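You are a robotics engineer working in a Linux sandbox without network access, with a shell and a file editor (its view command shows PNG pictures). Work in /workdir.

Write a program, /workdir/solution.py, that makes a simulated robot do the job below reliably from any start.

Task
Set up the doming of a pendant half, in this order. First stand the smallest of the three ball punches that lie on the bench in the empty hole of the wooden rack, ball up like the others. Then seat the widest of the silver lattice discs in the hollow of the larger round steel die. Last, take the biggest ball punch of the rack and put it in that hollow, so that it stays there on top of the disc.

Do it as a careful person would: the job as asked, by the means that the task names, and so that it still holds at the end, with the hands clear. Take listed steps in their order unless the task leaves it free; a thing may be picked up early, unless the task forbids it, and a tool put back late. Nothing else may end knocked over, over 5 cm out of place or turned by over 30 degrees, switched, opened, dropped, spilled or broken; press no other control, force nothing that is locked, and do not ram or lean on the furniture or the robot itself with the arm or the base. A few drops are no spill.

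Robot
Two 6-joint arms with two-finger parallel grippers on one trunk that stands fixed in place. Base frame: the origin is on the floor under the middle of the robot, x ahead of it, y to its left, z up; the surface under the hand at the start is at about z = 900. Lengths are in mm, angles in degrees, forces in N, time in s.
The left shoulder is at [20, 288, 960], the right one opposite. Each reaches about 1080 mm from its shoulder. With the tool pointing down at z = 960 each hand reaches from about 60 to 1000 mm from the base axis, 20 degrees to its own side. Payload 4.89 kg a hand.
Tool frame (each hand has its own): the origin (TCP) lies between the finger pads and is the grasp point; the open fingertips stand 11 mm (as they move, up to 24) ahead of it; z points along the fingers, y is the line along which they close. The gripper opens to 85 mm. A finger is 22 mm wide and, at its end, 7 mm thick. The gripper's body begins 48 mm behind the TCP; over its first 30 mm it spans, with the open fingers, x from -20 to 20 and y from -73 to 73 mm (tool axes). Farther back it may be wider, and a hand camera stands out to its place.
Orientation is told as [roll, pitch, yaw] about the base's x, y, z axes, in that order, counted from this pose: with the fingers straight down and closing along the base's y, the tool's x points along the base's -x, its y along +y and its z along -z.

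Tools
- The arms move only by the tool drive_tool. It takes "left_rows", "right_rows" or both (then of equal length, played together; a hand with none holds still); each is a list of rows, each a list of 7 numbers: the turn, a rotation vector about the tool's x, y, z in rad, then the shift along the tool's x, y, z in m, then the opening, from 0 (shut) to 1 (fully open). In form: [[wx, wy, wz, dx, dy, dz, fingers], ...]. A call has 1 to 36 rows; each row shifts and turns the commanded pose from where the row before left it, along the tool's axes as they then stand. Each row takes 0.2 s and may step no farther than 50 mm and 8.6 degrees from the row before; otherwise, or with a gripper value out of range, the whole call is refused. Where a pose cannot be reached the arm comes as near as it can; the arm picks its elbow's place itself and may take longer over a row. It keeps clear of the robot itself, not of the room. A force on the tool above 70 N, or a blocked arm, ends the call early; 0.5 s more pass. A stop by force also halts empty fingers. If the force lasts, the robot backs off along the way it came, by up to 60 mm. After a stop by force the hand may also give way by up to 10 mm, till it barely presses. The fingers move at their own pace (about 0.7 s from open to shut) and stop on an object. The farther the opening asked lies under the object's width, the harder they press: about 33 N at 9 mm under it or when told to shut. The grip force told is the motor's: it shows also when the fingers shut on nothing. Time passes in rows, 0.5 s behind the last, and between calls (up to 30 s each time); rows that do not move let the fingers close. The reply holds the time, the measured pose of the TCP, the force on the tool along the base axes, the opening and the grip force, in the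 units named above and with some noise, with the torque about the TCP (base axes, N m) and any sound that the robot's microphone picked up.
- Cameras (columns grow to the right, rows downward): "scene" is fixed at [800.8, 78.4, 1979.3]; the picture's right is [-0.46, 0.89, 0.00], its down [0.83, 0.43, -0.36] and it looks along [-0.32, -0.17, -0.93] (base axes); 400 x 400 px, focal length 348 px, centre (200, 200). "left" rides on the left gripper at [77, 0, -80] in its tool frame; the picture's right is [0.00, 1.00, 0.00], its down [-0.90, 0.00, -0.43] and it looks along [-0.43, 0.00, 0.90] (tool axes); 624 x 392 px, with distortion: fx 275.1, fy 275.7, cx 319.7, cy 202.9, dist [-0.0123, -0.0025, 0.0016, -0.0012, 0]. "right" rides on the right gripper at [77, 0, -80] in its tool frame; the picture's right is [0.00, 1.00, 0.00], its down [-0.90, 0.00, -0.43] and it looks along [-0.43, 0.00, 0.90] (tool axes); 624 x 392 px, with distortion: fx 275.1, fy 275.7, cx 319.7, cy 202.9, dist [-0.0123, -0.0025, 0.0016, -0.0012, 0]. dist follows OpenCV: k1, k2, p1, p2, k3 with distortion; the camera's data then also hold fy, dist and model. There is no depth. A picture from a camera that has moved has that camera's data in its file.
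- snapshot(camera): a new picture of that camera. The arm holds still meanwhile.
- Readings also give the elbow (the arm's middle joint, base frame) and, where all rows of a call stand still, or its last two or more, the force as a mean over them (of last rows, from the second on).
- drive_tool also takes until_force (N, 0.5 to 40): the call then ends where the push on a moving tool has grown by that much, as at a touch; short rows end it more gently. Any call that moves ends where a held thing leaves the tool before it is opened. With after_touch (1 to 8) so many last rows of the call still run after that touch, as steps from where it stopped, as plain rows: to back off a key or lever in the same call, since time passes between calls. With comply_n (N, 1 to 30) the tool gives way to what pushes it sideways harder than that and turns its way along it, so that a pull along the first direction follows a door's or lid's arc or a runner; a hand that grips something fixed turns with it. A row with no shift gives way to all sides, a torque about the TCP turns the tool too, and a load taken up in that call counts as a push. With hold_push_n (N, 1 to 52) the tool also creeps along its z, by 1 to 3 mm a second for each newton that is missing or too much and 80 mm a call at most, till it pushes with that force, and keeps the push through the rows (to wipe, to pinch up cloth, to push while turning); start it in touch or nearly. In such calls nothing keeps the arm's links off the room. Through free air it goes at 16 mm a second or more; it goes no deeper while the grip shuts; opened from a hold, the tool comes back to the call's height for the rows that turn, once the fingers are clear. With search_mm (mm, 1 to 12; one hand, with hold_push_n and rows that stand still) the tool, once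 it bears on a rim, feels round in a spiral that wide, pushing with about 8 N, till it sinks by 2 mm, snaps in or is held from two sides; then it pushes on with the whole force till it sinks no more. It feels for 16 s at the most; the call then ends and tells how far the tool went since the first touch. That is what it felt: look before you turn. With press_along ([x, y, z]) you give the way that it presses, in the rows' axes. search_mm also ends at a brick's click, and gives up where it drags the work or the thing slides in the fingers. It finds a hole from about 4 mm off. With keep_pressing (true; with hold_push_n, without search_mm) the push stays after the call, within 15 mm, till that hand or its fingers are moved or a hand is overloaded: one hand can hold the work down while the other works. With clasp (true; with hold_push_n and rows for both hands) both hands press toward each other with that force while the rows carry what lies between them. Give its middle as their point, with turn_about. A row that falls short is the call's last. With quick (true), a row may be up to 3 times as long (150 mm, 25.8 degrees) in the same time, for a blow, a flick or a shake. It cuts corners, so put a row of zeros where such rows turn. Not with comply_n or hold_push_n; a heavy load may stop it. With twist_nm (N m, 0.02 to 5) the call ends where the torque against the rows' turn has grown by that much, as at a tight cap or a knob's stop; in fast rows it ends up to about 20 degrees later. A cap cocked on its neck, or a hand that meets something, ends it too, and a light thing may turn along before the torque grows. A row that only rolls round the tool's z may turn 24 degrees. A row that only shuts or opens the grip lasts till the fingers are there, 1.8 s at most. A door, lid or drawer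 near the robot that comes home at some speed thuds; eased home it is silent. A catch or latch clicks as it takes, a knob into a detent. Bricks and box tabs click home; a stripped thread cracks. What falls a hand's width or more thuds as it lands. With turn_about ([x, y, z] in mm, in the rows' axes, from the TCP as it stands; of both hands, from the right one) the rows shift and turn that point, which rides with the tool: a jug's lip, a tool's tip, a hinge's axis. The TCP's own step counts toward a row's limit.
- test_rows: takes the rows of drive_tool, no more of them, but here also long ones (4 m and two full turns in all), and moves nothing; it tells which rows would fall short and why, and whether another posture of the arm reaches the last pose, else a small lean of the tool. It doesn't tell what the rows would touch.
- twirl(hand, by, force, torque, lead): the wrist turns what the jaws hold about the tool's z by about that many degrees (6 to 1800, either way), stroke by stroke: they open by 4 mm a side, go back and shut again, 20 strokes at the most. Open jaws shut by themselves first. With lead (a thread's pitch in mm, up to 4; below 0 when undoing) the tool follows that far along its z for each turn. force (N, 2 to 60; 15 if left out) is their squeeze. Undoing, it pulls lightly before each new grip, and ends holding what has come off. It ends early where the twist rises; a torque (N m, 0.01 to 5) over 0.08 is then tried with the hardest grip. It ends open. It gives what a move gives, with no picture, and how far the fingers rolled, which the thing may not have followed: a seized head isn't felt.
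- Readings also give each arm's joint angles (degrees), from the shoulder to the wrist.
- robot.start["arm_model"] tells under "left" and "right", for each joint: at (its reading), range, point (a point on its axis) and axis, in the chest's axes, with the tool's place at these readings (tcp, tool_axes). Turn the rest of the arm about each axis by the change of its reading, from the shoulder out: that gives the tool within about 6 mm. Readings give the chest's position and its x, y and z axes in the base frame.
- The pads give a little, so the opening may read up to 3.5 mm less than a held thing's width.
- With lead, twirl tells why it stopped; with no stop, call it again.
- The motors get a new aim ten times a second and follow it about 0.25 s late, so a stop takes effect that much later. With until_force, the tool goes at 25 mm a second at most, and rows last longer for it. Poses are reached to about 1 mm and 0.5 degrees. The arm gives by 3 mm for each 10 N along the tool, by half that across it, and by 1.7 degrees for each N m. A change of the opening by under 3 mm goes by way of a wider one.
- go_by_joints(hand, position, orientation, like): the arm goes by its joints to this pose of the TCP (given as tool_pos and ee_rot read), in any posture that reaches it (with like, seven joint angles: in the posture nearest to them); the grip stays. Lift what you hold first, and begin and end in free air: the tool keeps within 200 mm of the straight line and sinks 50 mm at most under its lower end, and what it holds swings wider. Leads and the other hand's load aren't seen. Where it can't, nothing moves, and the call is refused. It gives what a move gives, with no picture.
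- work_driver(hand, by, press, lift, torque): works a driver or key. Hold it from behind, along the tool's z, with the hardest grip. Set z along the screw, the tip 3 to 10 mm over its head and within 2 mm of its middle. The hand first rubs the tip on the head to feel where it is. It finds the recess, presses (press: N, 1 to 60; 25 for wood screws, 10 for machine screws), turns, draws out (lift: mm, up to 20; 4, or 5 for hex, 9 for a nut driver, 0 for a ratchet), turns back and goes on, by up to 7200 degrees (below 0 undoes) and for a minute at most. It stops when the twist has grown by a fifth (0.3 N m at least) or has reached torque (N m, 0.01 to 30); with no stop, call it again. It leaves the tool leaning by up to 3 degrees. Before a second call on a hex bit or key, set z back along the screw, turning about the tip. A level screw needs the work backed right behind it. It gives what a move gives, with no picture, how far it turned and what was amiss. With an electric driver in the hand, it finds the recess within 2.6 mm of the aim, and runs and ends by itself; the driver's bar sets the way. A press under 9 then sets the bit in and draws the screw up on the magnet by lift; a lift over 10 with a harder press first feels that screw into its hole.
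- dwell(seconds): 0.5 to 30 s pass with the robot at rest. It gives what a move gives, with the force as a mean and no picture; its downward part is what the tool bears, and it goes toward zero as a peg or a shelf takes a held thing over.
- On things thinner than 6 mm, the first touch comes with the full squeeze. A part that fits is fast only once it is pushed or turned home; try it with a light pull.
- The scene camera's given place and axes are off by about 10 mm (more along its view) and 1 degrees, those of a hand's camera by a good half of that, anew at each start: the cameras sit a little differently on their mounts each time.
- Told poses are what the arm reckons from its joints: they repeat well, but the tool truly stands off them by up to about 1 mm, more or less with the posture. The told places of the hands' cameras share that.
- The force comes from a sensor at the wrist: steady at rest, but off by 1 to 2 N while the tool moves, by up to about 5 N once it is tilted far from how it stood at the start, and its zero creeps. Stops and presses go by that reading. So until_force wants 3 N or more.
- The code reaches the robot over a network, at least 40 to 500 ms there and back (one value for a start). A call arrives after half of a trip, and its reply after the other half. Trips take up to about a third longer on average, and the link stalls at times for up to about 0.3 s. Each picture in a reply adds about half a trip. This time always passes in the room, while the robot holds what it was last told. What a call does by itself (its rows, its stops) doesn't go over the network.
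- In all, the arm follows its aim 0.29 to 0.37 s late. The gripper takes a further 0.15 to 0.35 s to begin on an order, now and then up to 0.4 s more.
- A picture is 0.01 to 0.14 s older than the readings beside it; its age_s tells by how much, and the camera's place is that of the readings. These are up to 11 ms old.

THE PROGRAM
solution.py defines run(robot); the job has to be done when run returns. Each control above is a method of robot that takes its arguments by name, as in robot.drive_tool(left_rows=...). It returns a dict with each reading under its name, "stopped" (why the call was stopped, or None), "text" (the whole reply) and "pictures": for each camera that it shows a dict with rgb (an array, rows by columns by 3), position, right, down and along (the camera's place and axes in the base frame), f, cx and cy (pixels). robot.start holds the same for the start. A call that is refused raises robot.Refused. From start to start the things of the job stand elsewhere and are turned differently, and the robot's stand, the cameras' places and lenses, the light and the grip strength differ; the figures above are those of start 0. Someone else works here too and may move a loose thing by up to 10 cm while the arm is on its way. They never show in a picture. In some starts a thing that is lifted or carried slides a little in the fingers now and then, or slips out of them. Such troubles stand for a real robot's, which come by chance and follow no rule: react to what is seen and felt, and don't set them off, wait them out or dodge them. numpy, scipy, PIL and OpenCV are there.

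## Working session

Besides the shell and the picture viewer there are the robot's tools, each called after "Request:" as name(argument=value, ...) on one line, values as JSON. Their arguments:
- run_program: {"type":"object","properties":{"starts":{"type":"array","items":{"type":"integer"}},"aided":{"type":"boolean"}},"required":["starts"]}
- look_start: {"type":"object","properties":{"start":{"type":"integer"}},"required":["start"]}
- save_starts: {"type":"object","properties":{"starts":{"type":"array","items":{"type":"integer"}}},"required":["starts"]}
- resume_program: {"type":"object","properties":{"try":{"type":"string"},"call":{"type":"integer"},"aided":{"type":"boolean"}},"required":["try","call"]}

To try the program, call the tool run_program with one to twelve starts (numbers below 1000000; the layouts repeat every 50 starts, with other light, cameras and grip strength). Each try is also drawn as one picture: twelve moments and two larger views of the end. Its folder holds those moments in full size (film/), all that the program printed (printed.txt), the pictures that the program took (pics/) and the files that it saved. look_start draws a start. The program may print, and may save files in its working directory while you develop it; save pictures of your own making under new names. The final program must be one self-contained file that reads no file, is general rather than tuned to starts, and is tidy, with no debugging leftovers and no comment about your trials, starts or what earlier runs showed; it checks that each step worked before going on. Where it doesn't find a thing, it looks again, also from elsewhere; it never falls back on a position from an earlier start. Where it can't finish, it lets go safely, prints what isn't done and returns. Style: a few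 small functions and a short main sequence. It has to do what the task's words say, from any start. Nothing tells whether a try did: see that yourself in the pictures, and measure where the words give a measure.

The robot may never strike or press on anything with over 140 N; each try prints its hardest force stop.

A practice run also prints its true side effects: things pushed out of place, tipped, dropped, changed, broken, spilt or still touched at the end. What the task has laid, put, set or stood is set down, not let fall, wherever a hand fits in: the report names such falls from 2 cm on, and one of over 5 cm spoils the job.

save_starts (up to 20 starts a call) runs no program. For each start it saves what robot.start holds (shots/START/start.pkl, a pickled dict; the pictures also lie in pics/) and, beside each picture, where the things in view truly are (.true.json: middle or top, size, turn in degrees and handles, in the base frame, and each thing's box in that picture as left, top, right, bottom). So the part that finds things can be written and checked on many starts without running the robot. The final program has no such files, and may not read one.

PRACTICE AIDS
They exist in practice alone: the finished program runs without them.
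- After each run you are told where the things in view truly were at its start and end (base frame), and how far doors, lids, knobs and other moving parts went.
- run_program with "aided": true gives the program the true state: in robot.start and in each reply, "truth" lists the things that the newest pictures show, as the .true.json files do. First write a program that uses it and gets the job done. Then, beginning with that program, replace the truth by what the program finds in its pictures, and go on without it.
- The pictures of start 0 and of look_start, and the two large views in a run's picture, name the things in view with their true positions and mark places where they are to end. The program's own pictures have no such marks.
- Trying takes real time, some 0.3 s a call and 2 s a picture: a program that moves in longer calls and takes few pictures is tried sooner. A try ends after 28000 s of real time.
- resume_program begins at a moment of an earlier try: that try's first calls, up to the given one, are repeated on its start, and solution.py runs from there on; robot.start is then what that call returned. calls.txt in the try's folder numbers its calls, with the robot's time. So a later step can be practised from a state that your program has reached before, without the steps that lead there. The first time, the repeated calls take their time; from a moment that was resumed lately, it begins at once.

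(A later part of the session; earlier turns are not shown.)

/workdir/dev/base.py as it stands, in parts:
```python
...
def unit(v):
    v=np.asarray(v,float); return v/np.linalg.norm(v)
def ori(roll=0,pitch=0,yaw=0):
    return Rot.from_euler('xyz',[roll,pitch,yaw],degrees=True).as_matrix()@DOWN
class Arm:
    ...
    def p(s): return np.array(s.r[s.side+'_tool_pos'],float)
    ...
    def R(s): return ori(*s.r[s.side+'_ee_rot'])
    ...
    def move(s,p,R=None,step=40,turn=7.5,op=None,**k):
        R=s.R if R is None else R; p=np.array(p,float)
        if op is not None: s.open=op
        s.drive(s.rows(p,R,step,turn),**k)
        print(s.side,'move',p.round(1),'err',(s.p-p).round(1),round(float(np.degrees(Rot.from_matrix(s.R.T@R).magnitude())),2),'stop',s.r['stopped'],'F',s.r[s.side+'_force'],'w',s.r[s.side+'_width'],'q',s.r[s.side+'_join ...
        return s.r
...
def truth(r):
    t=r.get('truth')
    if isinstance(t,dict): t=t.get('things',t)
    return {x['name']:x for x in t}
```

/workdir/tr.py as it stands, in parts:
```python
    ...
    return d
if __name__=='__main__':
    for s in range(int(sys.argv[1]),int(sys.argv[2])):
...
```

Request:
run_program(starts=[0], aided=true)

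```text
start 0: the program ran to its end; ended at 24 s after 18 calls; force stops 0; side effects: none; picture: runs/005_start0/film.png
truly, at the start (base frame, mm): small ball punch middle [430.0, 100.0, 910.0], turned -90.0 degrees; second rack hole top [560.0, 268.0, 908.0], turned -90.0 degrees; part-formed pendant half middle [490.0, -232.0, 902.0], turned 83.0 degrees; large doming die hollow top [850.0, -250.0, 943.0], turned -90.0 degrees; medium ball punch middle [560.0, 216.0, 955.0], turned -90.0 degrees; large doming die middle [850.0, -250.0, 937.0], turned -90.0 degrees; smaller ball punch middle [560.0, 320.0, 952.0], turned -90.0 degrees; medium doming die middle [560.0, 20.0, 926.0], turned -90.0 degrees; slim ball punch middle [560.0, 372.0, 951.0], turned -90.0 degrees; punch rack middle [560.0, 320.0, 920.0], turned -90.0 degrees; binding wire spool middle [560.0, -475.0, 925.0], turned -90.0 degrees; smallest ball punch middle [560.0, 424.0, 950.0], turned -90.0 degrees; chain-nose pliers handle middle [736.0, -195.0, 904.0], turned to 0.0 degrees (shut 0.0, open 28.0); blued steel bar middle [736.0, -142.0, 907.0], turned 89.0 degrees; chain-nose pliers middle [764.0, -196.0, 905.0], turned -76.0 degrees; hand file middle [630.0, -575.0, 911.0], turned -86.0 degrees
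truly, at the end (base frame, mm): small ball punch middle [430.0, 100.0, 910.0], turned -90.0 degrees; second rack hole top [560.0, 268.0, 908.0], turned -90.0 degrees; part-formed pendant half middle [490.0, -232.0, 902.0], turned 83.0 degrees; large doming die hollow top [850.0, -250.0, 943.0], turned -90.0 degrees; medium ball punch middle [560.0, 216.0, 955.0], turned -90.0 degrees; large doming die middle [850.0, -250.0, 937.0], turned -90.0 degrees; spark button middle [551.0, -785.0, 1025.0], slid to -0.0 (shut 0.0, open 5.0); pendant blank middle [565.0, -690.0, 901.0], turned -90.0 degrees; silver ring middle [555.0, -601.0, 906.0], turned -90.0 degrees; silver ring middle [575.0, -587.0, 906.0], turned -90.0 degrees; silver ring middle [535.0, -587.0, 906.0], turned -90.0 degrees; parts dish middle [555.0, -580.0, 909.0], turned -90.0 degrees; butane torch middle [566.0, -826.0, 972.0], turned -70.0 degrees; silver ring middle [567.0, -563.0, 906.0], turned -90.0 degrees; silver ring middle [543.0, -563.0, 906.0], turned -90.0 degrees; hand file middle [630.0, -575.0, 911.0], turned -86.0 degrees
truly, parts that move: chain-nose pliers handle turns from 0 (shut) to 28 (open) degrees: 0 at the start, 0 to 0 on the way, 0 at the end; kitchen scale tare button slides from 0 (shut) to 2 (open) mm: -0 at the start, -0 to -0 on the way, -0 at the end; spark button slides from 0 (shut) to 5 (open) mm: -0 at the start, -0 to -0 on the way, -0 at the end
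.1, 0.0, 104.8, 110.9, 90.0, 22.6] t 2.0 []
time: 2.0
left_tool_pos: [480.3, 100.2, 1000.7]
left_ee_rot: [0.0, 0.0, 0.0]
left_force: [-0.6, -0.3, 0.6]
left_wrist_torque: [0.05, -0.09, 0.0]
left_width: 85.2
left_grip_force: 0.0
left_joint angles: [22.6, 6.1, 0.0, 104.8, 110.9, 90.0, 22.6]
left_elbow: [99.0, 396.1, 1383.0]
right_tool_pos: [497.0, -258.2, 1216.5]
right_ee_rot: [0.0, 0.0, 0.0]
right_force: [0.0, -0.2, -0.6]
right_wrist_torque: [0.01, 0.0, 0.0]
right_width: 85.2
right_grip_force: 0.0
right_joint angles: [3.6, -5.2, 0.0, 84.1, 78.9, 90.0, 3.6]
right_elbow: [21.0, -415.2, 1383.0]
left joints allow a turn about the tool's z of: [190.0, -150.0]
chest position: [0.0, 0.1, 960.0]
chest axes: [[1.0, 0.0, -0.0001], [0.0, 1.0, 0.0], [0.0001, 0.0, 1.0]]
dict_keys(['stopped', 'text', 'time', 'left_tool_pos', 'left_ee_rot', 'left_force', 'left_wrist_torque', 'left_width', 'left_grip_force', 'left_joint angles', 'left_elbow', 'right_tool_pos', 'right_ee_rot', 'right_force', 'right_wrist_torque', 'right_width', 'right_grip_force', 'right_joint angles', 'right_elbow', "left joints allow a turn about the tool's z of", 'chest position', 'chest axes', 'truth', 'pictures'])
taken
left move [ 570.  250. 1040.] err [-0.5  0.3 -0.6] 0.2 stop None F [0.0, 0.1, -0.4] w 85.2 q [3.9, 5.6, 0.0, 99.4, 105.0, 89.8, 3.9] t 4.3 []
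left move [ 570.  250. 1040.] err [-0.2 -0.5 -0.1] 0.36 stop None F [1.0, -0.3, -0.3] w 85.2 q [5.4, -4.0, 0.0, 122.1, 148.0, 93.0, 4.6] t 6.5 []
left move [ 500.  250. 1150.] err [-0.2  0.5  0.3] 0.32 stop None F [0.4, 0.5, 0.0] w 85.2 q [4.4, -5.4, 0.0, 94.1, 88.6, 89.7, 4.4] t 8.7 []
right move [ 500. -232.  960.] err [-0.4 -0.3  0.7] 0.14 stop None F [-0.2, -0.1, -0.1] w 85.2 q [6.9, 1.6, 0.0, 116.0, 117.5, 90.0, 6.9] t 11.0 []
right move [ 500. -232. 1100.] err [-0.2 -0.4 -0.2] 0.1 stop None F [-0.3, -0.2, -0.1] w 85.2 q [6.8, -4.2, 0.0, 100.4, 96.2, 90.0, 6.8] t 13.1 []
right move [ 850. -250. 1030.] err [-0.4 -0.1 -0.6] 0.1 stop None F [0.0, 0.4, 0.6] w 85.2 q [2.6, 45.9, 0.0, 41.8, 87.6, 90.0, 2.6] t 15.9 []
right move [ 850. -250. 1030.] err [-0.5  0.2 -0.8] 18.0 stop None F [-0.2, 0.6, -0.6] w 85.2 q [2.5, 64.9, 0.0, 3.2, 56.1, 89.5, 2.4] t 17.7 []
right move [ 780. -370. 1030.] err [-0.2 -0.3 -0.1] 0.32 stop None F [-0.7, 0.0, 0.4] w 85.2 q [-6.8, 31.3, 0.0, 66.2, 97.4, 89.8, -6.9] t 19.9 []
right move [ 560. -670. 1030.] err [-0.7  0.3  1.5] 0.36 stop None F [0.1, 0.3, 0.1] w 85.2 q [-40.4, 8.7, 0.0, 97.1, 106.0, 90.2, -40.1] t 23.3 []
```

```bash
cd /workdir; ls -R runs/005_start0 | head -60; head -c 1500 runs/005_start0/printed.txt; cat runs/005_start0/calls.txt
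```

```text
runs/005_start0:
calls.txt
film
film.png
log.pkl
pics
printed.txt
solution.py

runs/005_start0/film:
00_0s.png
01_0s.png
02_7s.png
03_7s.png
04_7s.png
05_13s.png
06_13s.png
07_20s.png
08_20s.png
09_20s.png
10_24s.png
11_24s.png

runs/005_start0/pics:
000_left.json
000_left.png
000_right.json
000_right.png
000_scene.json
000_scene.png
002_left.json
002_left.png
004_left.json
004_left.png
007_left.json
007_left.png
010_right.json
010_right.png
014_right.json
014_right.png
016_right.json
016_right.png
019_right.json
019_right.png
021_right.json
021_right.png
/workdir/runs/005_start0 ['.link', 'solution.py', 'printed.txt', 'pics'] ['Refused', 'start']
[{'name': 'small ball punch', 'centre': [430.0, 100.0, 910.0], 'size': [25.0, 25.0, 90.0], 'yaw': -90.0, 'tilt': 94, 'foot_top_z': [895.0, 926.0]}, {'name': 'second rack hole', 'top': [560.0, 268.0, 908.0], 'size': [16.0, 16.0], 'yaw': -90.0}, {'name': 'part-formed pendant half', 'centre': [490.0, -232.0, 902.0], 'size': [41.0, 41.0, 5.0], 'yaw': 83.0, 'tilt': 0, 'foot_top_z': [900.0, 905.0]}, {'name': 'large doming die hollow', 'top': [850.0, -250.0, 943.0], 'size': [47.0, 47.0], 'yaw': -90.0}, {'name': 'medium ball punch', 'centre': [560.0, 216.0, 955.0], 'size': [32.0, 32.0, 94.0], 'yaw': -90.0, 'tilt': 180, 'foot_top_z': [908.0, 1002.0]}, {'name': 'large doming die', 'centre': [850.0, -250.0, 937.0], 'size': [111.0, 111.0, 74.0], 'yaw': -90.0, 'tilt': 0, 'foot_top_z': [900.0, 974.0]}, {'name': 'smaller ball punch', 'centre': [560.0, 320.0, 952.0], 'size': [20.0, 20.0, 88.0], 'yaw': -90.0, 'tilt': 180, 'foot_top_z': [908.0, 996.0]}, {'name': 'medium doming die', 'centre': [560.0, 20.0, 926.0], 'size': [87.0, 87.0, 52.0], 'yaw': -90.0, 'tilt': 0, 'foot_top_z': [900.0, 952.0]}, {'name': 'slim ball punch', 'centre':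 [560.0, 372.0, 951.0], 'size': [16.0, 16.0, 86.0], 'yaw': -90.0, 'tilt': 180, 'foot_top_z': [908.0, 994.0]}, {'name': 'punch rack', 'centre': [560.0, 320.0, 920.0], 'size': [270.0, 60.0, 40.0], 'yaw': -90.0, 'tilt': 0, 'foot_top_z': [900.0, 940.0]}, {'name': 'binding wire1 2.0 s drive_tool
2 2.2 s snapshot
3 4.3 s drive_tool
4 4.5 s snapshot
5 6.5 s drive_tool
6 6.7 s snapshot
7 8.7 s drive_tool
8 11.0 s drive_tool
9 11.2 s snapshot
10 13.1 s drive_tool
11 15.9 s drive_tool
12 16.2 s snapshot
13 17.7 s drive_tool
14 17.9 s snapshot
15 19.9 s drive_tool
16 20.1 s snapshot
17 23.3 s drive_tool
18 23.5 s snapshot
```

View /workdir/runs/005_start0/film.png

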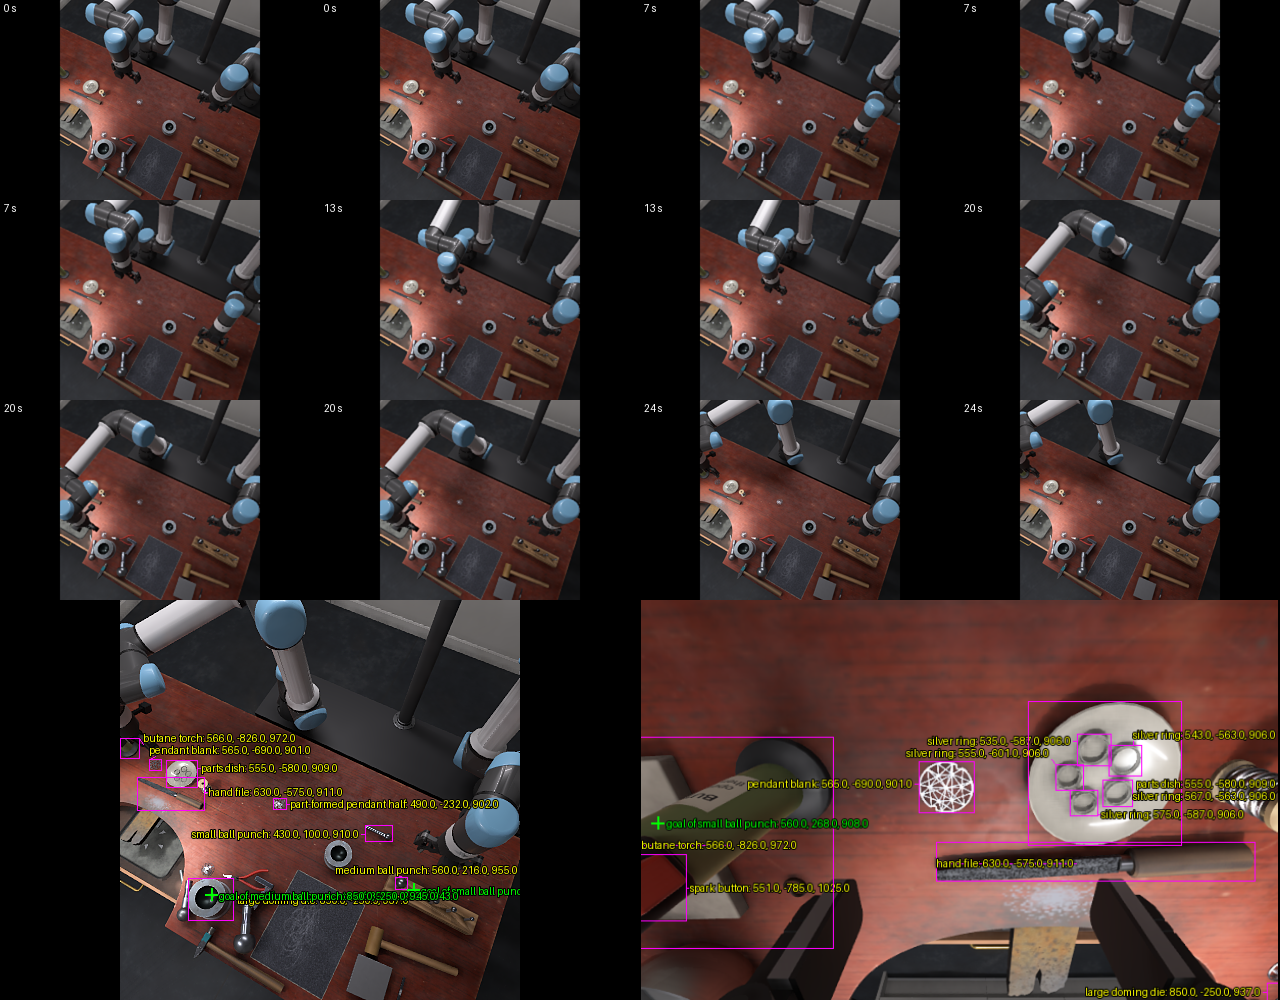

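```bash
cd /workdir; cat > dev/sheet.py <<'E'
import cv2,sys,numpy as np,glob,os
def sheet(files,name,cols=3,sc=1.0):
    ims=[]
    for f in files:
        im=cv2.imread(f) if isinstance(f,str) else f
        c=np.zeros((392,624,3),np.uint8)
        k=min(392/im.shape[0],624/im.shape[1])
        if k!=1: im=cv2.resize(im,None,fx=k,fy=k,interpolation=cv2.INTER_AREA)
        c[:im.shape[0],:im.shape[1]]=im[:392,:624]
        c=cv2.resize(c,None,fx=sc,fy=sc,interpolation=cv2.INTER_CUBIC if sc>1 else cv2.INTER_AREA)
        if isinstance(f,str): cv2.putText(c,os.path.basename(f),(5,15),0,0.5,(0,255,255),1)
        ims.append(c)
    while len(ims)%cols: ims.append(ims[0]*0)
    cv2.imwrite(name,np.vstack([np.hstack(ims[i:i+cols]) for i in range(0,len(ims),cols)]))
if __name__=='__main__':
    sheet(sys.argv[4:],sys.argv[1],int(sys.argv[2]),float(sys.argv[3]))
E
python3 dev/sheet.py pics/a.png 2 1.5 runs/005_start0/pics/0{02,04,07}_left.png runs/005_start0/pics/010_right.png;python3 dev/sheet.py pics/b.png 2 1.5 runs/005_start0/pics/0{14,16,19,21}_right.png; python3 -c "
import pickle
for r in pickle.load(open('runs/005_start0/log.pkl','rb')):
    print(r.keys())
    for t in r['truth']:
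        if 'pendant' in t['name'] or 'punch' in t['name']: print(t)
" | sort | uniq
```

```text
dict_keys(['stopped', 'text', 'taken', 'truth', 'pictures'])
{'name': 'finished pendant half', 'centre': [782.0, -319.0, 904.0], 'size': [41.0, 41.0, 8.0], 'yaw': -80.0, 'tilt': 180, 'foot_top_z': [900.0, 908.0]}
{'name': 'large ball punch', 'centre': [889.0, -317.0, 916.0], 'size': [40.0, 40.0, 118.0], 'yaw': -41.0, 'tilt': 96, 'foot_top_z': [886.0, 946.0]}
{'name': 'largest ball punch', 'centre': [873.0, -119.0, 925.0], 'size': [61.0, 61.0, 132.0], 'yaw': -27.0, 'tilt': 100, 'foot_top_z': [876.0, 973.0]}
{'name': 'medium ball punch', 'centre': [560.0, 216.0, 955.0], 'size': [32.0, 32.0, 94.0], 'yaw': -90.0, 'tilt': 180, 'foot_top_z': [908.0, 1002.0]}
{'name': 'part-formed pendant half', 'centre': [490.0, -232.0, 902.0], 'size': [41.0, 41.0, 5.0], 'yaw': 83.0, 'tilt': 0, 'foot_top_z': [900.0, 905.0]}
{'name': 'pendant blank', 'centre': [565.0, -690.0, 901.0], 'size': [41.0, 41.0, 2.0], 'yaw': -90.0, 'tilt': 0, 'foot_top_z': [900.0, 902.0]}
{'name': 'punch rack', 'centre': [560.0, 320.0, 920.0], 'size': [270.0, 60.0, 40.0], 'yaw': -90.0, 'tilt': 0, 'foot_top_z': [900.0, 940.0]}
{'name': 'slim ball punch', 'centre': [560.0, 372.0, 951.0], 'size': [16.0, 16.0, 86.0], 'yaw': -90.0, 'tilt': 180, 'foot_top_z': [908.0, 994.0]}
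{'name': 'small ball punch', 'centre': [430.0, 100.0, 910.0], 'size': [25.0, 25.0, 90.0], 'yaw': -90.0, 'tilt': 94, 'foot_top_z': [895.0, 926.0]}
{'name': 'smaller ball punch', 'centre': [560.0, 320.0, 952.0], 'size': [20.0, 20.0, 88.0], 'yaw': -90.0, 'tilt': 180, 'foot_top_z': [908.0, 996.0]}
{'name': 'smallest ball punch', 'centre': [560.0, 424.0, 950.0], 'size': [12.0, 12.0, 84.0], 'yaw': -90.0, 'tilt': 180, 'foot_top_z': [908.0, 992.0]}
```

View /workdir/pics/a.png

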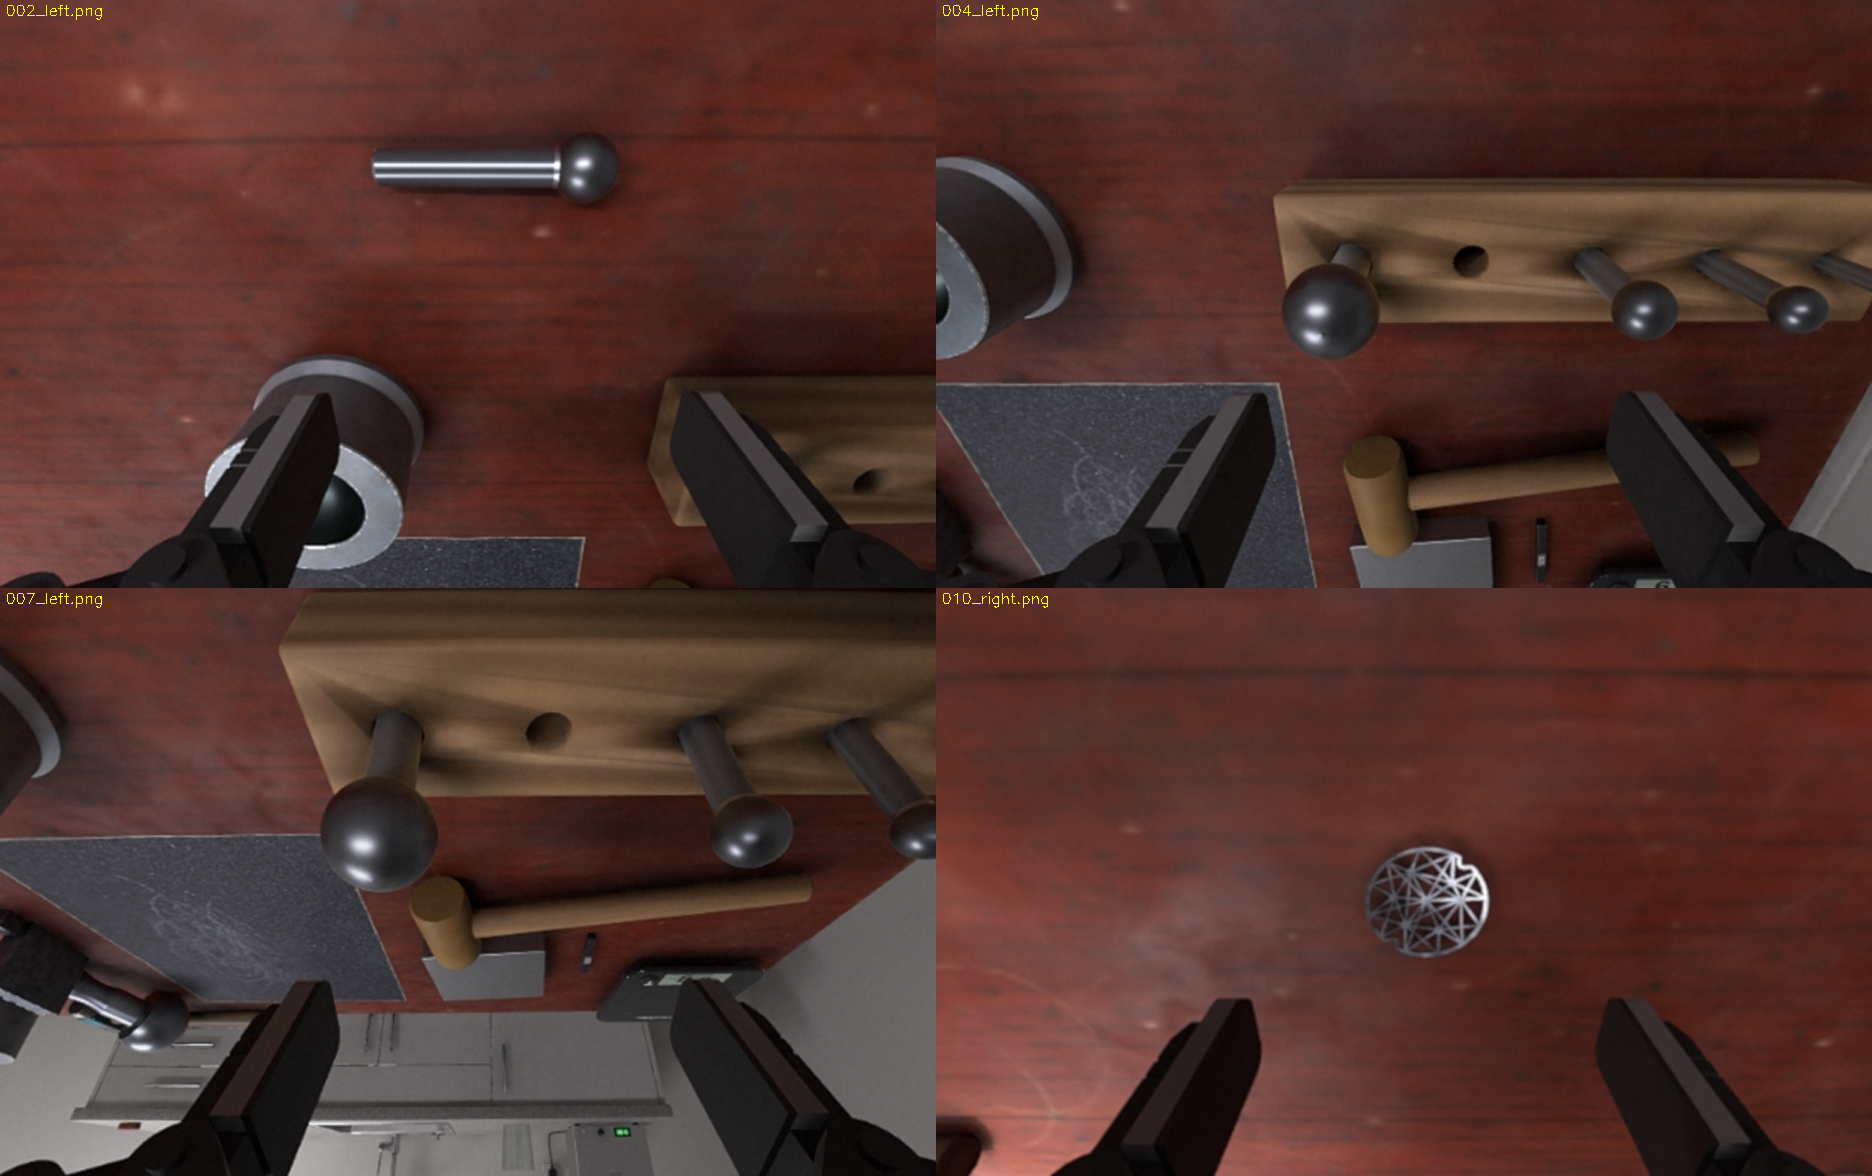

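View /workdir/pics/b.png

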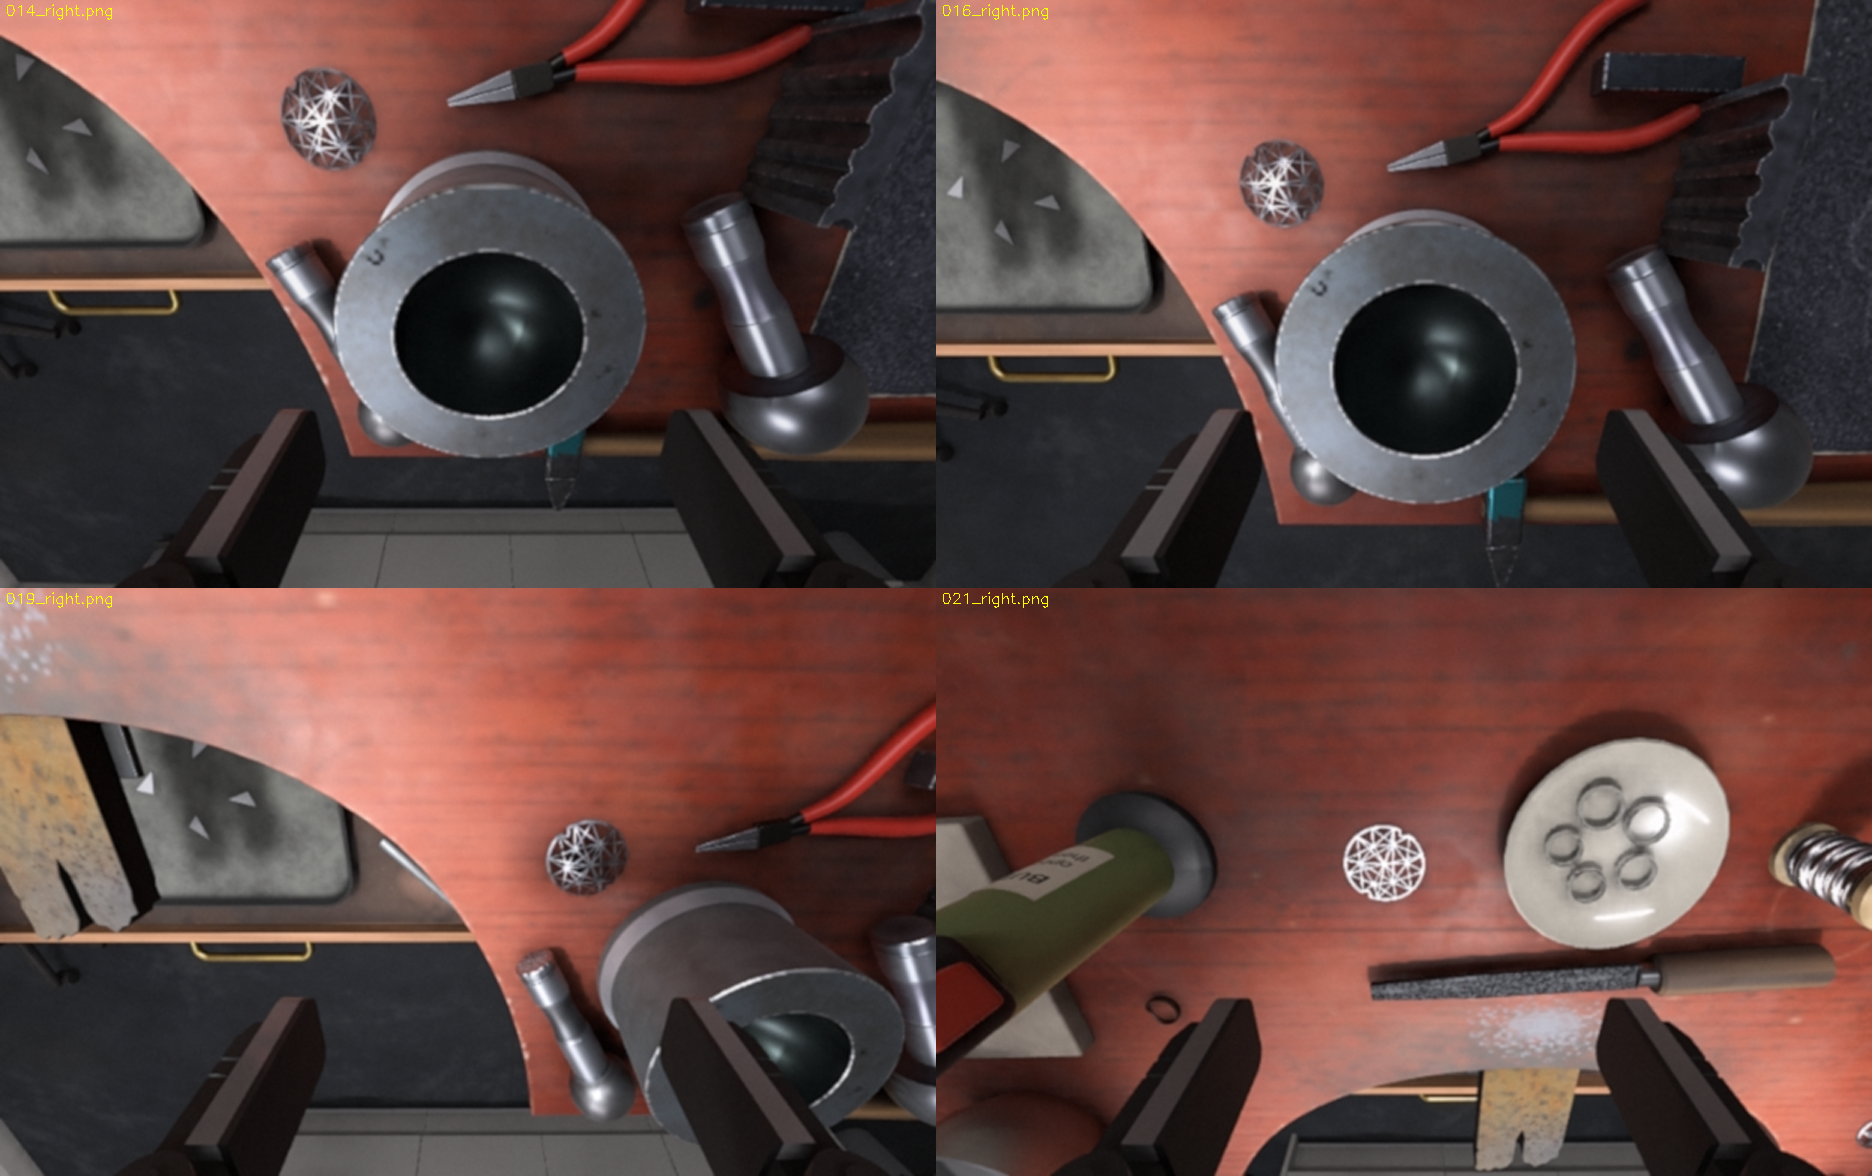

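```bash
cd /workdir; python3 -c "
import cv2,numpy as np
ims=[]
for f,b in [('start0/pics/000_right.png',(315,345,310,624)),('start0/pics/000_left.png',(335,365,90,404)),('start0/pics/000_scene.png',(280,310,80,394))]:
    im=cv2.imread(f)[b[0]:b[1],b[2]:b[3]]
    ims.append(cv2.resize(im,None,fx=5,fy=5,interpolation=cv2.INTER_NEAREST))
cv2.imwrite('pics/a.png',np.vstack(ims))
"
```

```text
(no output)
```

View /workdir/pics/a.png

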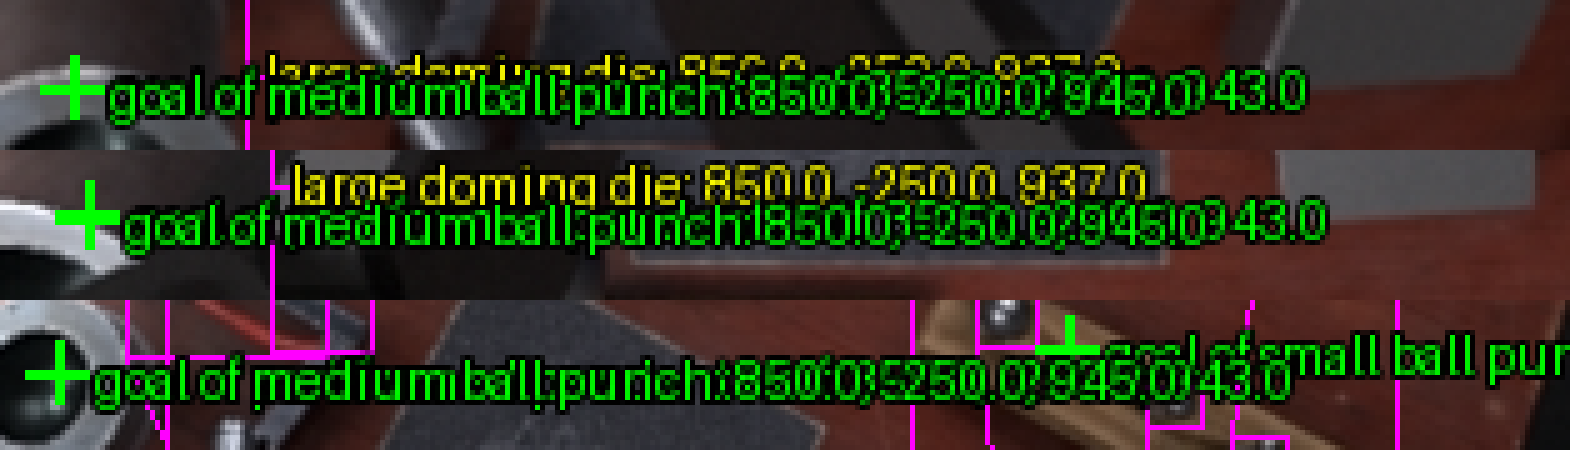

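```bash
cd /workdir; cat >> dev/base.py <<'E'
CAM=np.array([77.,0,-80]); ALONG=unit([-0.43,0,0.9028])
class Log:
    def __init__(s,robot): s.robot=robot; s.items=[]
    def snap(s,a,tag,cam=None):
        r=s.robot.dwell(seconds=0.6); a.r=r
        q=s.robot.snapshot(camera=cam or a.side)
        s.items.append(dict(tag=tag,side=cam or a.side,pic=q['pictures'][cam or a.side],r={k:v for k,v in r.items() if k not in('pictures',)},truth=q.get('truth')))
        pickle.dump(s.items,open('log.pkl','wb'))
        return q
    def look(s,a,P,dist,R,tag):
        a.move(np.array(P,float)-dist*R@ALONG-R@CAM,R); return s.snap(a,tag)
E
cat dev/base.py > solution.py; cat >> solution.py <<'E'
def run(robot):
    L,Rr=Arm(robot,'left'),Arm(robot,'right')
    g=Log(robot); T=truth(robot.start)
    org=np.array(T['small ball punch']['centre'])+[130,220,-10]
    for a,y in((L,220),(Rr,-220)):
        home=a.p
        for o,d in [((0,0,0),270),((0,0,60),270),((0,0,-60),270),((0,25,0),270),((0,-25,0),330),((25,10,0),270),((-25,10,0),270),((0,0,0),200)]:
            g.look(a,[430,y,900],d,ori(*o),'cal')
        if a is L:
            a.move([450,250,1100],ori())
            for o,d in [((0,0,0),200),((0,25,0),190),((0,20,60),200),((0,20,-60),200)]:
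                g.look(a,org+[0,-52,40],d,ori(*o),'rack')
            a.move([450,250,1100],ori())
            for o,d in [((0,25,0),150),((0,0,90),150)]:
                g.look(a,T['small ball punch']['centre'],d,ori(*o),'punch')
        a.move(home,ori())
    a=Rr
    for tag,P in [('part',T['part-formed pendant half']['centre']),('blank',org+[5,-1010,1]),('fin',org+[222,-639,4])]:
        P=np.array(P,float)
        a.move([a.p[0],a.p[1],1150],ori()); a.move([P[0]-30,P[1]+20,1150],ori())
        for o,d in [((0,25,0),140),((0,0,0),150),((0,0,-70),150),((0,0,-30),170)]:
            if tag=='fin': d+=50
            g.look(a,P,d,ori(*o),tag)
    a.move([a.p[0],a.p[1],1100],ori())
    for o,d in [((0,0,0),160),((0,-15,0),160),((0,0,60),160)]:
        g.look(a,np.array(T['large doming die']['centre'])+[0,0,37],d,ori(*o),'die')
E
```

```text
(no output)
```

Request:
run_program(starts=[1,11], aided=true)

```text
start 1: the program ran to its end; ended at 160 s after 122 calls; force stops 0; side effects: pressed on bench with the arm or base; picture: runs/006_start1/film.png
truly, at the start (base frame, mm): small ball punch middle [380.0, 100.0, 910.0], turned -90.0 degrees; second rack hole top [510.0, 268.0, 908.0], turned -90.0 degrees; part-formed pendant half middle [508.0, -191.0, 902.0], turned -104.0 degrees; large doming die hollow top [800.0, -250.0, 943.0], turned -90.0 degrees; medium ball punch middle [510.0, 216.0, 955.0], turned -90.0 degrees; large doming die middle [800.0, -250.0, 937.0], turned -90.0 degrees; smaller ball punch middle [510.0, 320.0, 952.0], turned -90.0 degrees; medium doming die middle [510.0, 20.0, 926.0], turned -90.0 degrees; slim ball punch middle [510.0, 372.0, 951.0], turned -90.0 degrees; punch rack middle [510.0, 320.0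, 920.0], turned -90.0 degrees
truly, at the end (base frame, mm): small ball punch middle [380.0, 100.0, 910.0], turned -90.0 degrees; second rack hole top [510.0, 268.0, 908.0], turned -90.0 degrees; part-formed pendant half middle [436.0, -149.0, 902.0], turned -107.0 degrees; large doming die hollow top [800.0, -250.0, 943.0], turned -90.0 degrees; medium ball punch middle [510.0, 216.0, 955.0], turned -90.0 degrees; large doming die middle [800.0, -250.0, 937.0], turned -90.0 degrees; large ball punch middle [839.0, -317.0, 916.0], turned -41.0 degrees; finished pendant half middle [732.0, -319.0, 904.0], turned -80.0 degrees; chain-nose pliers middle [714.0, -196.0, 905.0], turned -76.0 degrees; largest ball punch middle [823.0, -118.0, 925.0], turned -27.0 degrees; bench hammer middle [909.0, -83.0, 910.0], turned -90.0 degrees; swage block middle [732.0, -121.0, 926.0], turned 173.0 degrees; chain-nose pliers handle middle [686.0, -195.0, 904.0], turned to 0.0 degrees (shut 0.0, open 28.0); blued steel bar middle [686.0, -141.0, 907.0], turned 89.0 degrees; abrasive sheet middle [742.0, 43.0, 900.0], its own corners [[602.0, 158.0, 900.0], [602.0, -72.0, 901.0], [882.0, -72.0, 901.0], [882.0, 158.0, 900.0]], 100% lying open; round mandrel middle [818.0, -419.0, 738.0], turned -45.0 degrees
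truly, parts that move: kitchen scale tare button slides from 0 (shut) to 2 (open) mm: -0 at the start, -0 to -0 on the way, -0 at the end; chain-nose pliers handle turns from 0 (shut) to 28 (open) degrees: 0 at the start, 0 to 0 on the way, 0 at the end
e arm was blocked; the commanded pose is now the measured one F [0.0, 0.2, 0.3] w 85.2 q [-26.0, -9.4, 0.0, 98.0, 88.2, 89.6, -26.2] t 118.0 []
right move [ 527.5 -690.   956.4] err [-31.9 209.  190.9] 0.41 stop stopped in row 2 (right hand): the arm was blocked (upper arm on something outside); the commanded pose is now the measured one F [-0.8, -0.1, 0.3] w 85.2 q [-25.9, -9.6, 0.0, 98.1, 88.3, 89.6, -26.0] t 122.4 []
right move [ 519.3 -701.7  956.4] err [-22.7 221.  190.8] 70.2 stop stopped in row 2 (right hand): the arm was blocked (upper arm on something outside); the commanded pose is now the measured one F [-0.2, 0.1, -0.3] w 85.2 q [-25.7, -9.7, 0.0, 98.2, 88.5, 89.7, -25.9] t 125.9 []
right move [ 518.4 -691.9  974.5] err [-21.7 213.3 172.5] 30.41 stop stopped in row 2 (right hand): the arm was blocked (upper arm on something outside); the commanded pose is now the measured one F [-0.7, -0.2, 0.0] w 85.2 q [-25.6, -9.9, 0.0, 98.5, 88.8, 89.5, -26.0] t 129.7 []
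right move [ 496.3 -478.8 1150. ] err [ 0.6  0.5 -0.3] 0.25 stop None F [-0.7, -0.4, -0.2] w 85.2 q [-25.4, -9.6, 0.0, 97.7, 87.9, 89.8, -25.3] t 132.2 []
right move [ 702. -299. 1150.] err [-0.7  0.8 -1.3] 0.67 stop None F [-0.9, 0.2, 0.4] w 85.2 q [-1.0, 20.8, 0.0, 64.2, 84.5, 90.2, -1.4] t 134.4 []
right move [ 766.4 -319.   988.9] err [ 1.3 -1.3  0.2] 0.64 stop None F [-1.1, 0.6, 0.2] w 85.2 q [-2.6, 48.9, 0.0, 39.4, 63.7, 90.6, -2.1] t 136.1 []
right move [ 723.  -319.  1004.6] err [ 1.   0.2 -0.5] 0.41 stop None F [-0.3, -0.7, -0.2] w 85.2 q [-2.7, 25.1, 0.0, 79.4, 104.1, 90.1, -2.8] t 139.2 []
right move [ 728.9 -310.5 1004.6] err [-0.9  0.1 -0.2] 0.17 stop None F [-0.1, 0.0, 0.1] w 85.2 q [-2.1, 25.6, 0.0, 78.8, 104.5, 90.1, 67.9] t 143.4 []
right move [ 716.8 -310.2 1022.6] err [ 0.4 -0.2 -0.5] 0.44 stop None F [-0.1, 0.0, -0.8] w 85.2 q [-2.2, 23.4, 0.0, 79.4, 103.1, 89.9, 27.8] t 146.9 []
right move [ 717.2 -310.4 1100. ] err [ 0.4  0.1 -0.2] 0.37 stop None F [-0.4, 0.0, 0.1] w 85.2 q [-2.1, 22.5, 0.0, 69.0, 91.2, 90.2, -2.1] t 150.1 []
right move [ 808.2 -250.  1038.5] err [-0.2  0.4  0.9] 0.24 stop None F [-0.3, -0.5, -0.1] w 85.2 q [2.8, 38.5, 0.0, 53.1, 91.5, 90.2, 2.9] t 151.7 []
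right move [ 791.2 -250.  1038.4] err [-0.   0.8  0. ] 0.12 stop None F [0.3, -0.8, 0.3] w 85.2 q [3.1, 27.8, 0.0, 75.3, 118.2, 90.8, 3.1] t 154.5 []
right move [ 804.1 -242.9 1038.5] err [ 0.4 -0.4 -0.1] 0.3 stop None F [-0.3, 0.0, 0.8] w 85.2 q [3.3, 38.0, 0.0, 54.2, 92.3, 90.2, -56.9] t 158.6 []

start 11: the program ran to its end; ended at 168 s after 122 calls; force stops 0; side effects: none; picture: runs/006_start11/film.png
truly, at the start (base frame, mm): small ball punch middle [430.0, 100.0, 910.0], turned -90.0 degrees; second rack hole top [560.0, 268.0, 908.0], turned -90.0 degrees; part-formed pendant half middle [612.0, -133.0, 902.0], turned 130.0 degrees; large doming die hollow top [652.0, -361.0, 943.0], turned 149.0 degrees; medium ball punch middle [560.0, 216.0, 955.0], turned -90.0 degrees; large doming die middle [652.0, -361.0, 937.0], turned 149.0 degrees; smaller ball punch middle [560.0, 320.0, 952.0], turned -90.0 degrees; slim ball punch middle [560.0, 372.0, 951.0], turned -90.0 degrees; punch rack middle [560.0, 320.0, 920.0], turned -90.0 degrees; smallest ball punch middle [560.0, 424.0, 950.0], turned -90.0 degrees; medium doming die middle [560.0, 20.0, 926.0], turned -90.0 degrees; rawhide mallet middle [715.0, 330.0, 914.0], turned -82.0 degrees; binding wire spool middle [560.0, -475.0, 925.0], turned -90.0 degrees; chain-nose pliers handle middle [736.0, -195.0, 904.0], turned to 0.0 degrees (shut 0.0, open 28.0); blued steel bar middle [736.0, -142.0, 907.0], turned 89.0 degrees; chain-nose pliers middle [764.0, -196.0, 905.0], turned -76.0 degrees
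truly, at the end (base frame, mm): small ball punch middle [430.0, 100.0, 910.0], turned -90.0 degrees; part-formed pendant half middle [612.0, -133.0, 902.0], turned 130.0 degrees; large doming die hollow top [652.0, -361.0, 943.0], turned 149.0 degrees; medium ball punch middle [560.0, 216.0, 955.0], turned -90.0 degrees; large doming die middle [652.0, -361.0, 937.0], turned 149.0 degrees; finished pendant half middle [782.0, -319.0, 904.0], turned -80.0 degrees; binding wire spool middle [560.0, -475.0, 925.0], turned -90.0 degrees; hand file middle [630.0, -575.0, 911.0], turned -86.0 degrees; chain-nose pliers handle middle [736.0, -195.0, 904.0], turned to 0.0 degrees (shut 0.0, open 28.0); chain-nose pliers middle [764.0, -196.0, 905.0], turned -76.0 degrees; blued steel bar middle [736.0, -142.0, 907.0], turned 89.0 degrees; smaller ball punch middle [560.0, 320.0, 952.0], turned -90.0 degrees; large ball punch middle [889.0, -317.0, 916.0], turned -41.0 degrees; parts dish middle [555.0, -580.0, 909.0], turned -90.0 degrees; swage block middle [782.0, -121.0, 926.0], turned 173.0 degrees; slim ball punch middle [560.0, 372.0, 951.0], turned -90.0 degrees
truly, parts that move: chain-nose pliers handle turns from 0 (shut) to 28 (open) degrees: 0 at the start, 0 to 0 on the way, 0 at the end; kitchen scale tare button slides from 0 (shut) to 2 (open) mm: -0 at the start, -0 to -0 on the way, -0 at the end; sweeps drawer slides from 0 (shut) to 260 (open) mm: 0 at the start, 0 to 0 on the way, 0 at the end
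0] w 85.3 q [14.8, 19.9, 0.0, 91.3, 111.1, 90.1, 44.9] t 113.5 []
right move [ 615.8 -135.1 1150. ] err [-0.8  0.1 -0.4] 0.42 stop None F [-0.1, -0.1, -0.1] w 85.3 q [14.8, 15.9, 0.0, 70.8, 87.1, 90.2, 14.9] t 116.8 []
right move [ 535. -670. 1150.] err [ 1.5 -0.3 -1. ] 0.46 stop None F [0.0, -0.1, -0.4] w 85.3 q [-42.2, 4.0, 0.0, 85.0, 88.9, 89.8, -42.6] t 120.4 []
right move [ 599.8 -690.   935.9] err [-1.1 -0.5 -0.2] 0.2 stop None F [-0.4, -0.1, -0.6] w 85.3 q [-34.0, 31.3, 0.0, 78.3, 88.3, 103.6, -31.3] t 123.3 []
right move [ 577.5 -690.   956.4] err [-0.2  0.  -0. ] 0.42 stop None F [0.8, -0.4, -0.2] w 85.3 q [-40.7, 15.9, 0.0, 99.9, 115.5, 90.2, -41.0] t 126.5 []
right move [ 569.3 -701.7  956.4] err [-0.7  0.  -0.1] 0.42 stop None F [0.5, 0.2, 0.5] w 85.3 q [-42.3, 15.5, 0.0, 100.4, 115.8, 90.1, 28.1] t 130.8 []
right move [ 568.4 -691.9  974.5] err [ 0.2  0.2 -0.2] 0.3 stop None F [0.2, -0.5, -0.1] w 85.3 q [-41.6, 13.7, 0.0, 100.0, 113.9, 90.0, -11.6] t 134.3 []
right move [ 568.6 -691.7 1150. ] err [-0.3  0.   0.1] 0.22 stop None F [0.5, -0.1, -0.1] w 85.3 q [-41.6, 9.2, 0.0, 79.0, 88.3, 89.8, -41.7] t 137.6 []
right move [ 752. -299. 1150.] err [ 0.9  0.1 -0.6] 0.22 stop None F [0.2, -0.9, 0.1] w 85.3 q [-1.1, 28.7, 0.0, 52.7, 81.1, 89.9, -1.1] t 140.6 []
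right move [ 816.4 -319.   988.9] err [-0.3  0.   0.7] 0.22 stop None F [-0.7, -0.5, 0.2] w 85.3 q [-2.2, 66.6, 0.0, 5.2, 47.0, 91.0, -2.0] t 142.4 []
right move [ 773.  -319.  1004.6] err [1.5 0.  0.2] 0.1 stop None F [0.5, 0.1, 0.1] w 85.3 q [-2.7, 31.9, 0.0, 68.9, 100.7, 90.0, -2.7] t 146.5 []
right move [ 778.9 -310.5 1004.6] err [-0.3 -0.1  0.2] 0.2 stop None F [-0.1, -0.4, 0.0] w 85.3 q [-2.0, 32.6, 0.0, 67.9, 100.4, 89.9, 67.9] t 150.8 []
right move [ 766.8 -310.2 1022.6] err [ 0.3 -0.1  0.2] 0.25 stop None F [0.4, -0.4, -0.2] w 85.3 q [-2.0, 30.5, 0.0, 68.5, 99.0, 89.9, 28.2] t 154.3 []
right move [ 767.2 -310.3 1100. ] err [-0.7  0.5 -0.2] 0.49 stop None F [0.5, -0.3, -0.2] w 85.3 q [-1.8, 29.6, 0.0, 58.7, 88.5, 90.4, -2.0] t 157.6 []
right move [ 660.2 -361.  1038.5] err [-0.2  0.  -0.7] 0.37 stop None F [0.5, 0.0, -0.1] w 85.3 q [-7.3, 14.5, 0.0, 89.1, 103.6, 89.8, -7.0] t 159.2 []
right move [ 643.2 -361.  1038.4] err [-0.2  0.   0.4] 0.32 stop None F [1.1, 0.0, 0.5] w 85.3 q [-8.5, 5.7, 0.0, 104.6, 125.1, 87.5, -8.4] t 162.1 []
right move [ 656.1 -353.9 1038.5] err [-0.1 -0.5 -0.7] 0.14 stop None F [-0.1, -0.2, -0.3] w 85.3 q [-6.7, 14.1, 0.0, 89.6, 103.7, 89.9, -66.6] t 166.2 []
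```

```bash
cd /workdir; grep -n "blocked" runs/006_start1/printed.txt | cut -c1-250 | head -3; python3 - <<'E'
import pickle,sys,numpy as np,cv2
sys.path.insert(0,'dev')
from sheet import sheet
L=pickle.load(open('runs/006_start11/log.pkl','rb'))
print([ (i,x['tag'],x['side']) for i,x in enumerate(L)])
sheet([x['pic']['rgb'][...,::-1].copy() for x in L[:14]]+[L[14]['pic']['rgb'][...,::-1].copy()],'pics/a.png',4,0.75)
sheet([x['pic']['rgb'][...,::-1].copy() for x in L[21:]],'pics/b.png',4,0.75)
E
```

```text
34:right move [ 485. -670. 1150.] err [ 10.6 191.    1.8] 0.5 stop stopped in row 9 (right hand): the arm was blocked (upper arm on something outside); the commanded pose is now the measured one F [0.1, 0.1, 0.0] w 85.2 q [-25.8, -9.8, 0.0, 97.8, 87.
35:right move [ 549.8 -690.   935.9] err [-53.8 208.  211.8] 24.9 stop stopped in row 2 (right hand): the arm was blocked; the commanded pose is now the measured one F [0.0, 0.2, 0.3] w 85.2 q [-26.0, -9.4, 0.0, 98.0, 88.2, 89.6, -26.2] t 118.0 []
36:right move [ 527.5 -690.   956.4] err [-31.9 209.  190.9] 0.41 stop stopped in row 2 (right hand): the arm was blocked (upper arm on something outside); the commanded pose is now the measured one F [-0.8, -0.1, 0.3] w 85.2 q [-25.9, -9.6, 0.0, 98.
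[(0, 'cal', 'left'), (1, 'cal', 'left'), (2, 'cal', 'left'), (3, 'cal', 'left'), (4, 'cal', 'left'), (5, 'cal', 'left'), (6, 'cal', 'left'), (7, 'cal', 'left'), (8, 'rack', 'left'), (9, 'rack', 'left'), (10, 'rack', 'left'), (11, 'rack', 'left'), (12, 'punch', 'left'), (13, 'punch', 'left'), (14, 'cal', 'right'), (15, 'cal', 'right'), (16, 'cal', 'right'), (17, 'cal', 'right'), (18, 'cal', 'right'), (19, 'cal', 'right'), (20, 'cal', 'right'), (21, 'cal', 'right'), (22, 'part', 'right'), (23, 'part', 'right'), (24, 'part', 'right'), (25, 'part', 'right'), (26, 'blank', 'right'), (27, 'blank', 'right'), (28, 'blank', 'right'), (29, 'blank', 'right'), (30, 'fin', 'right'), (31, 'fin', 'right'), (32, 'fin', 'right'), (33, 'fin', 'right'), (34, 'die', 'right'), (35, 'die', 'right'), (36, 'die', 'right')]
```

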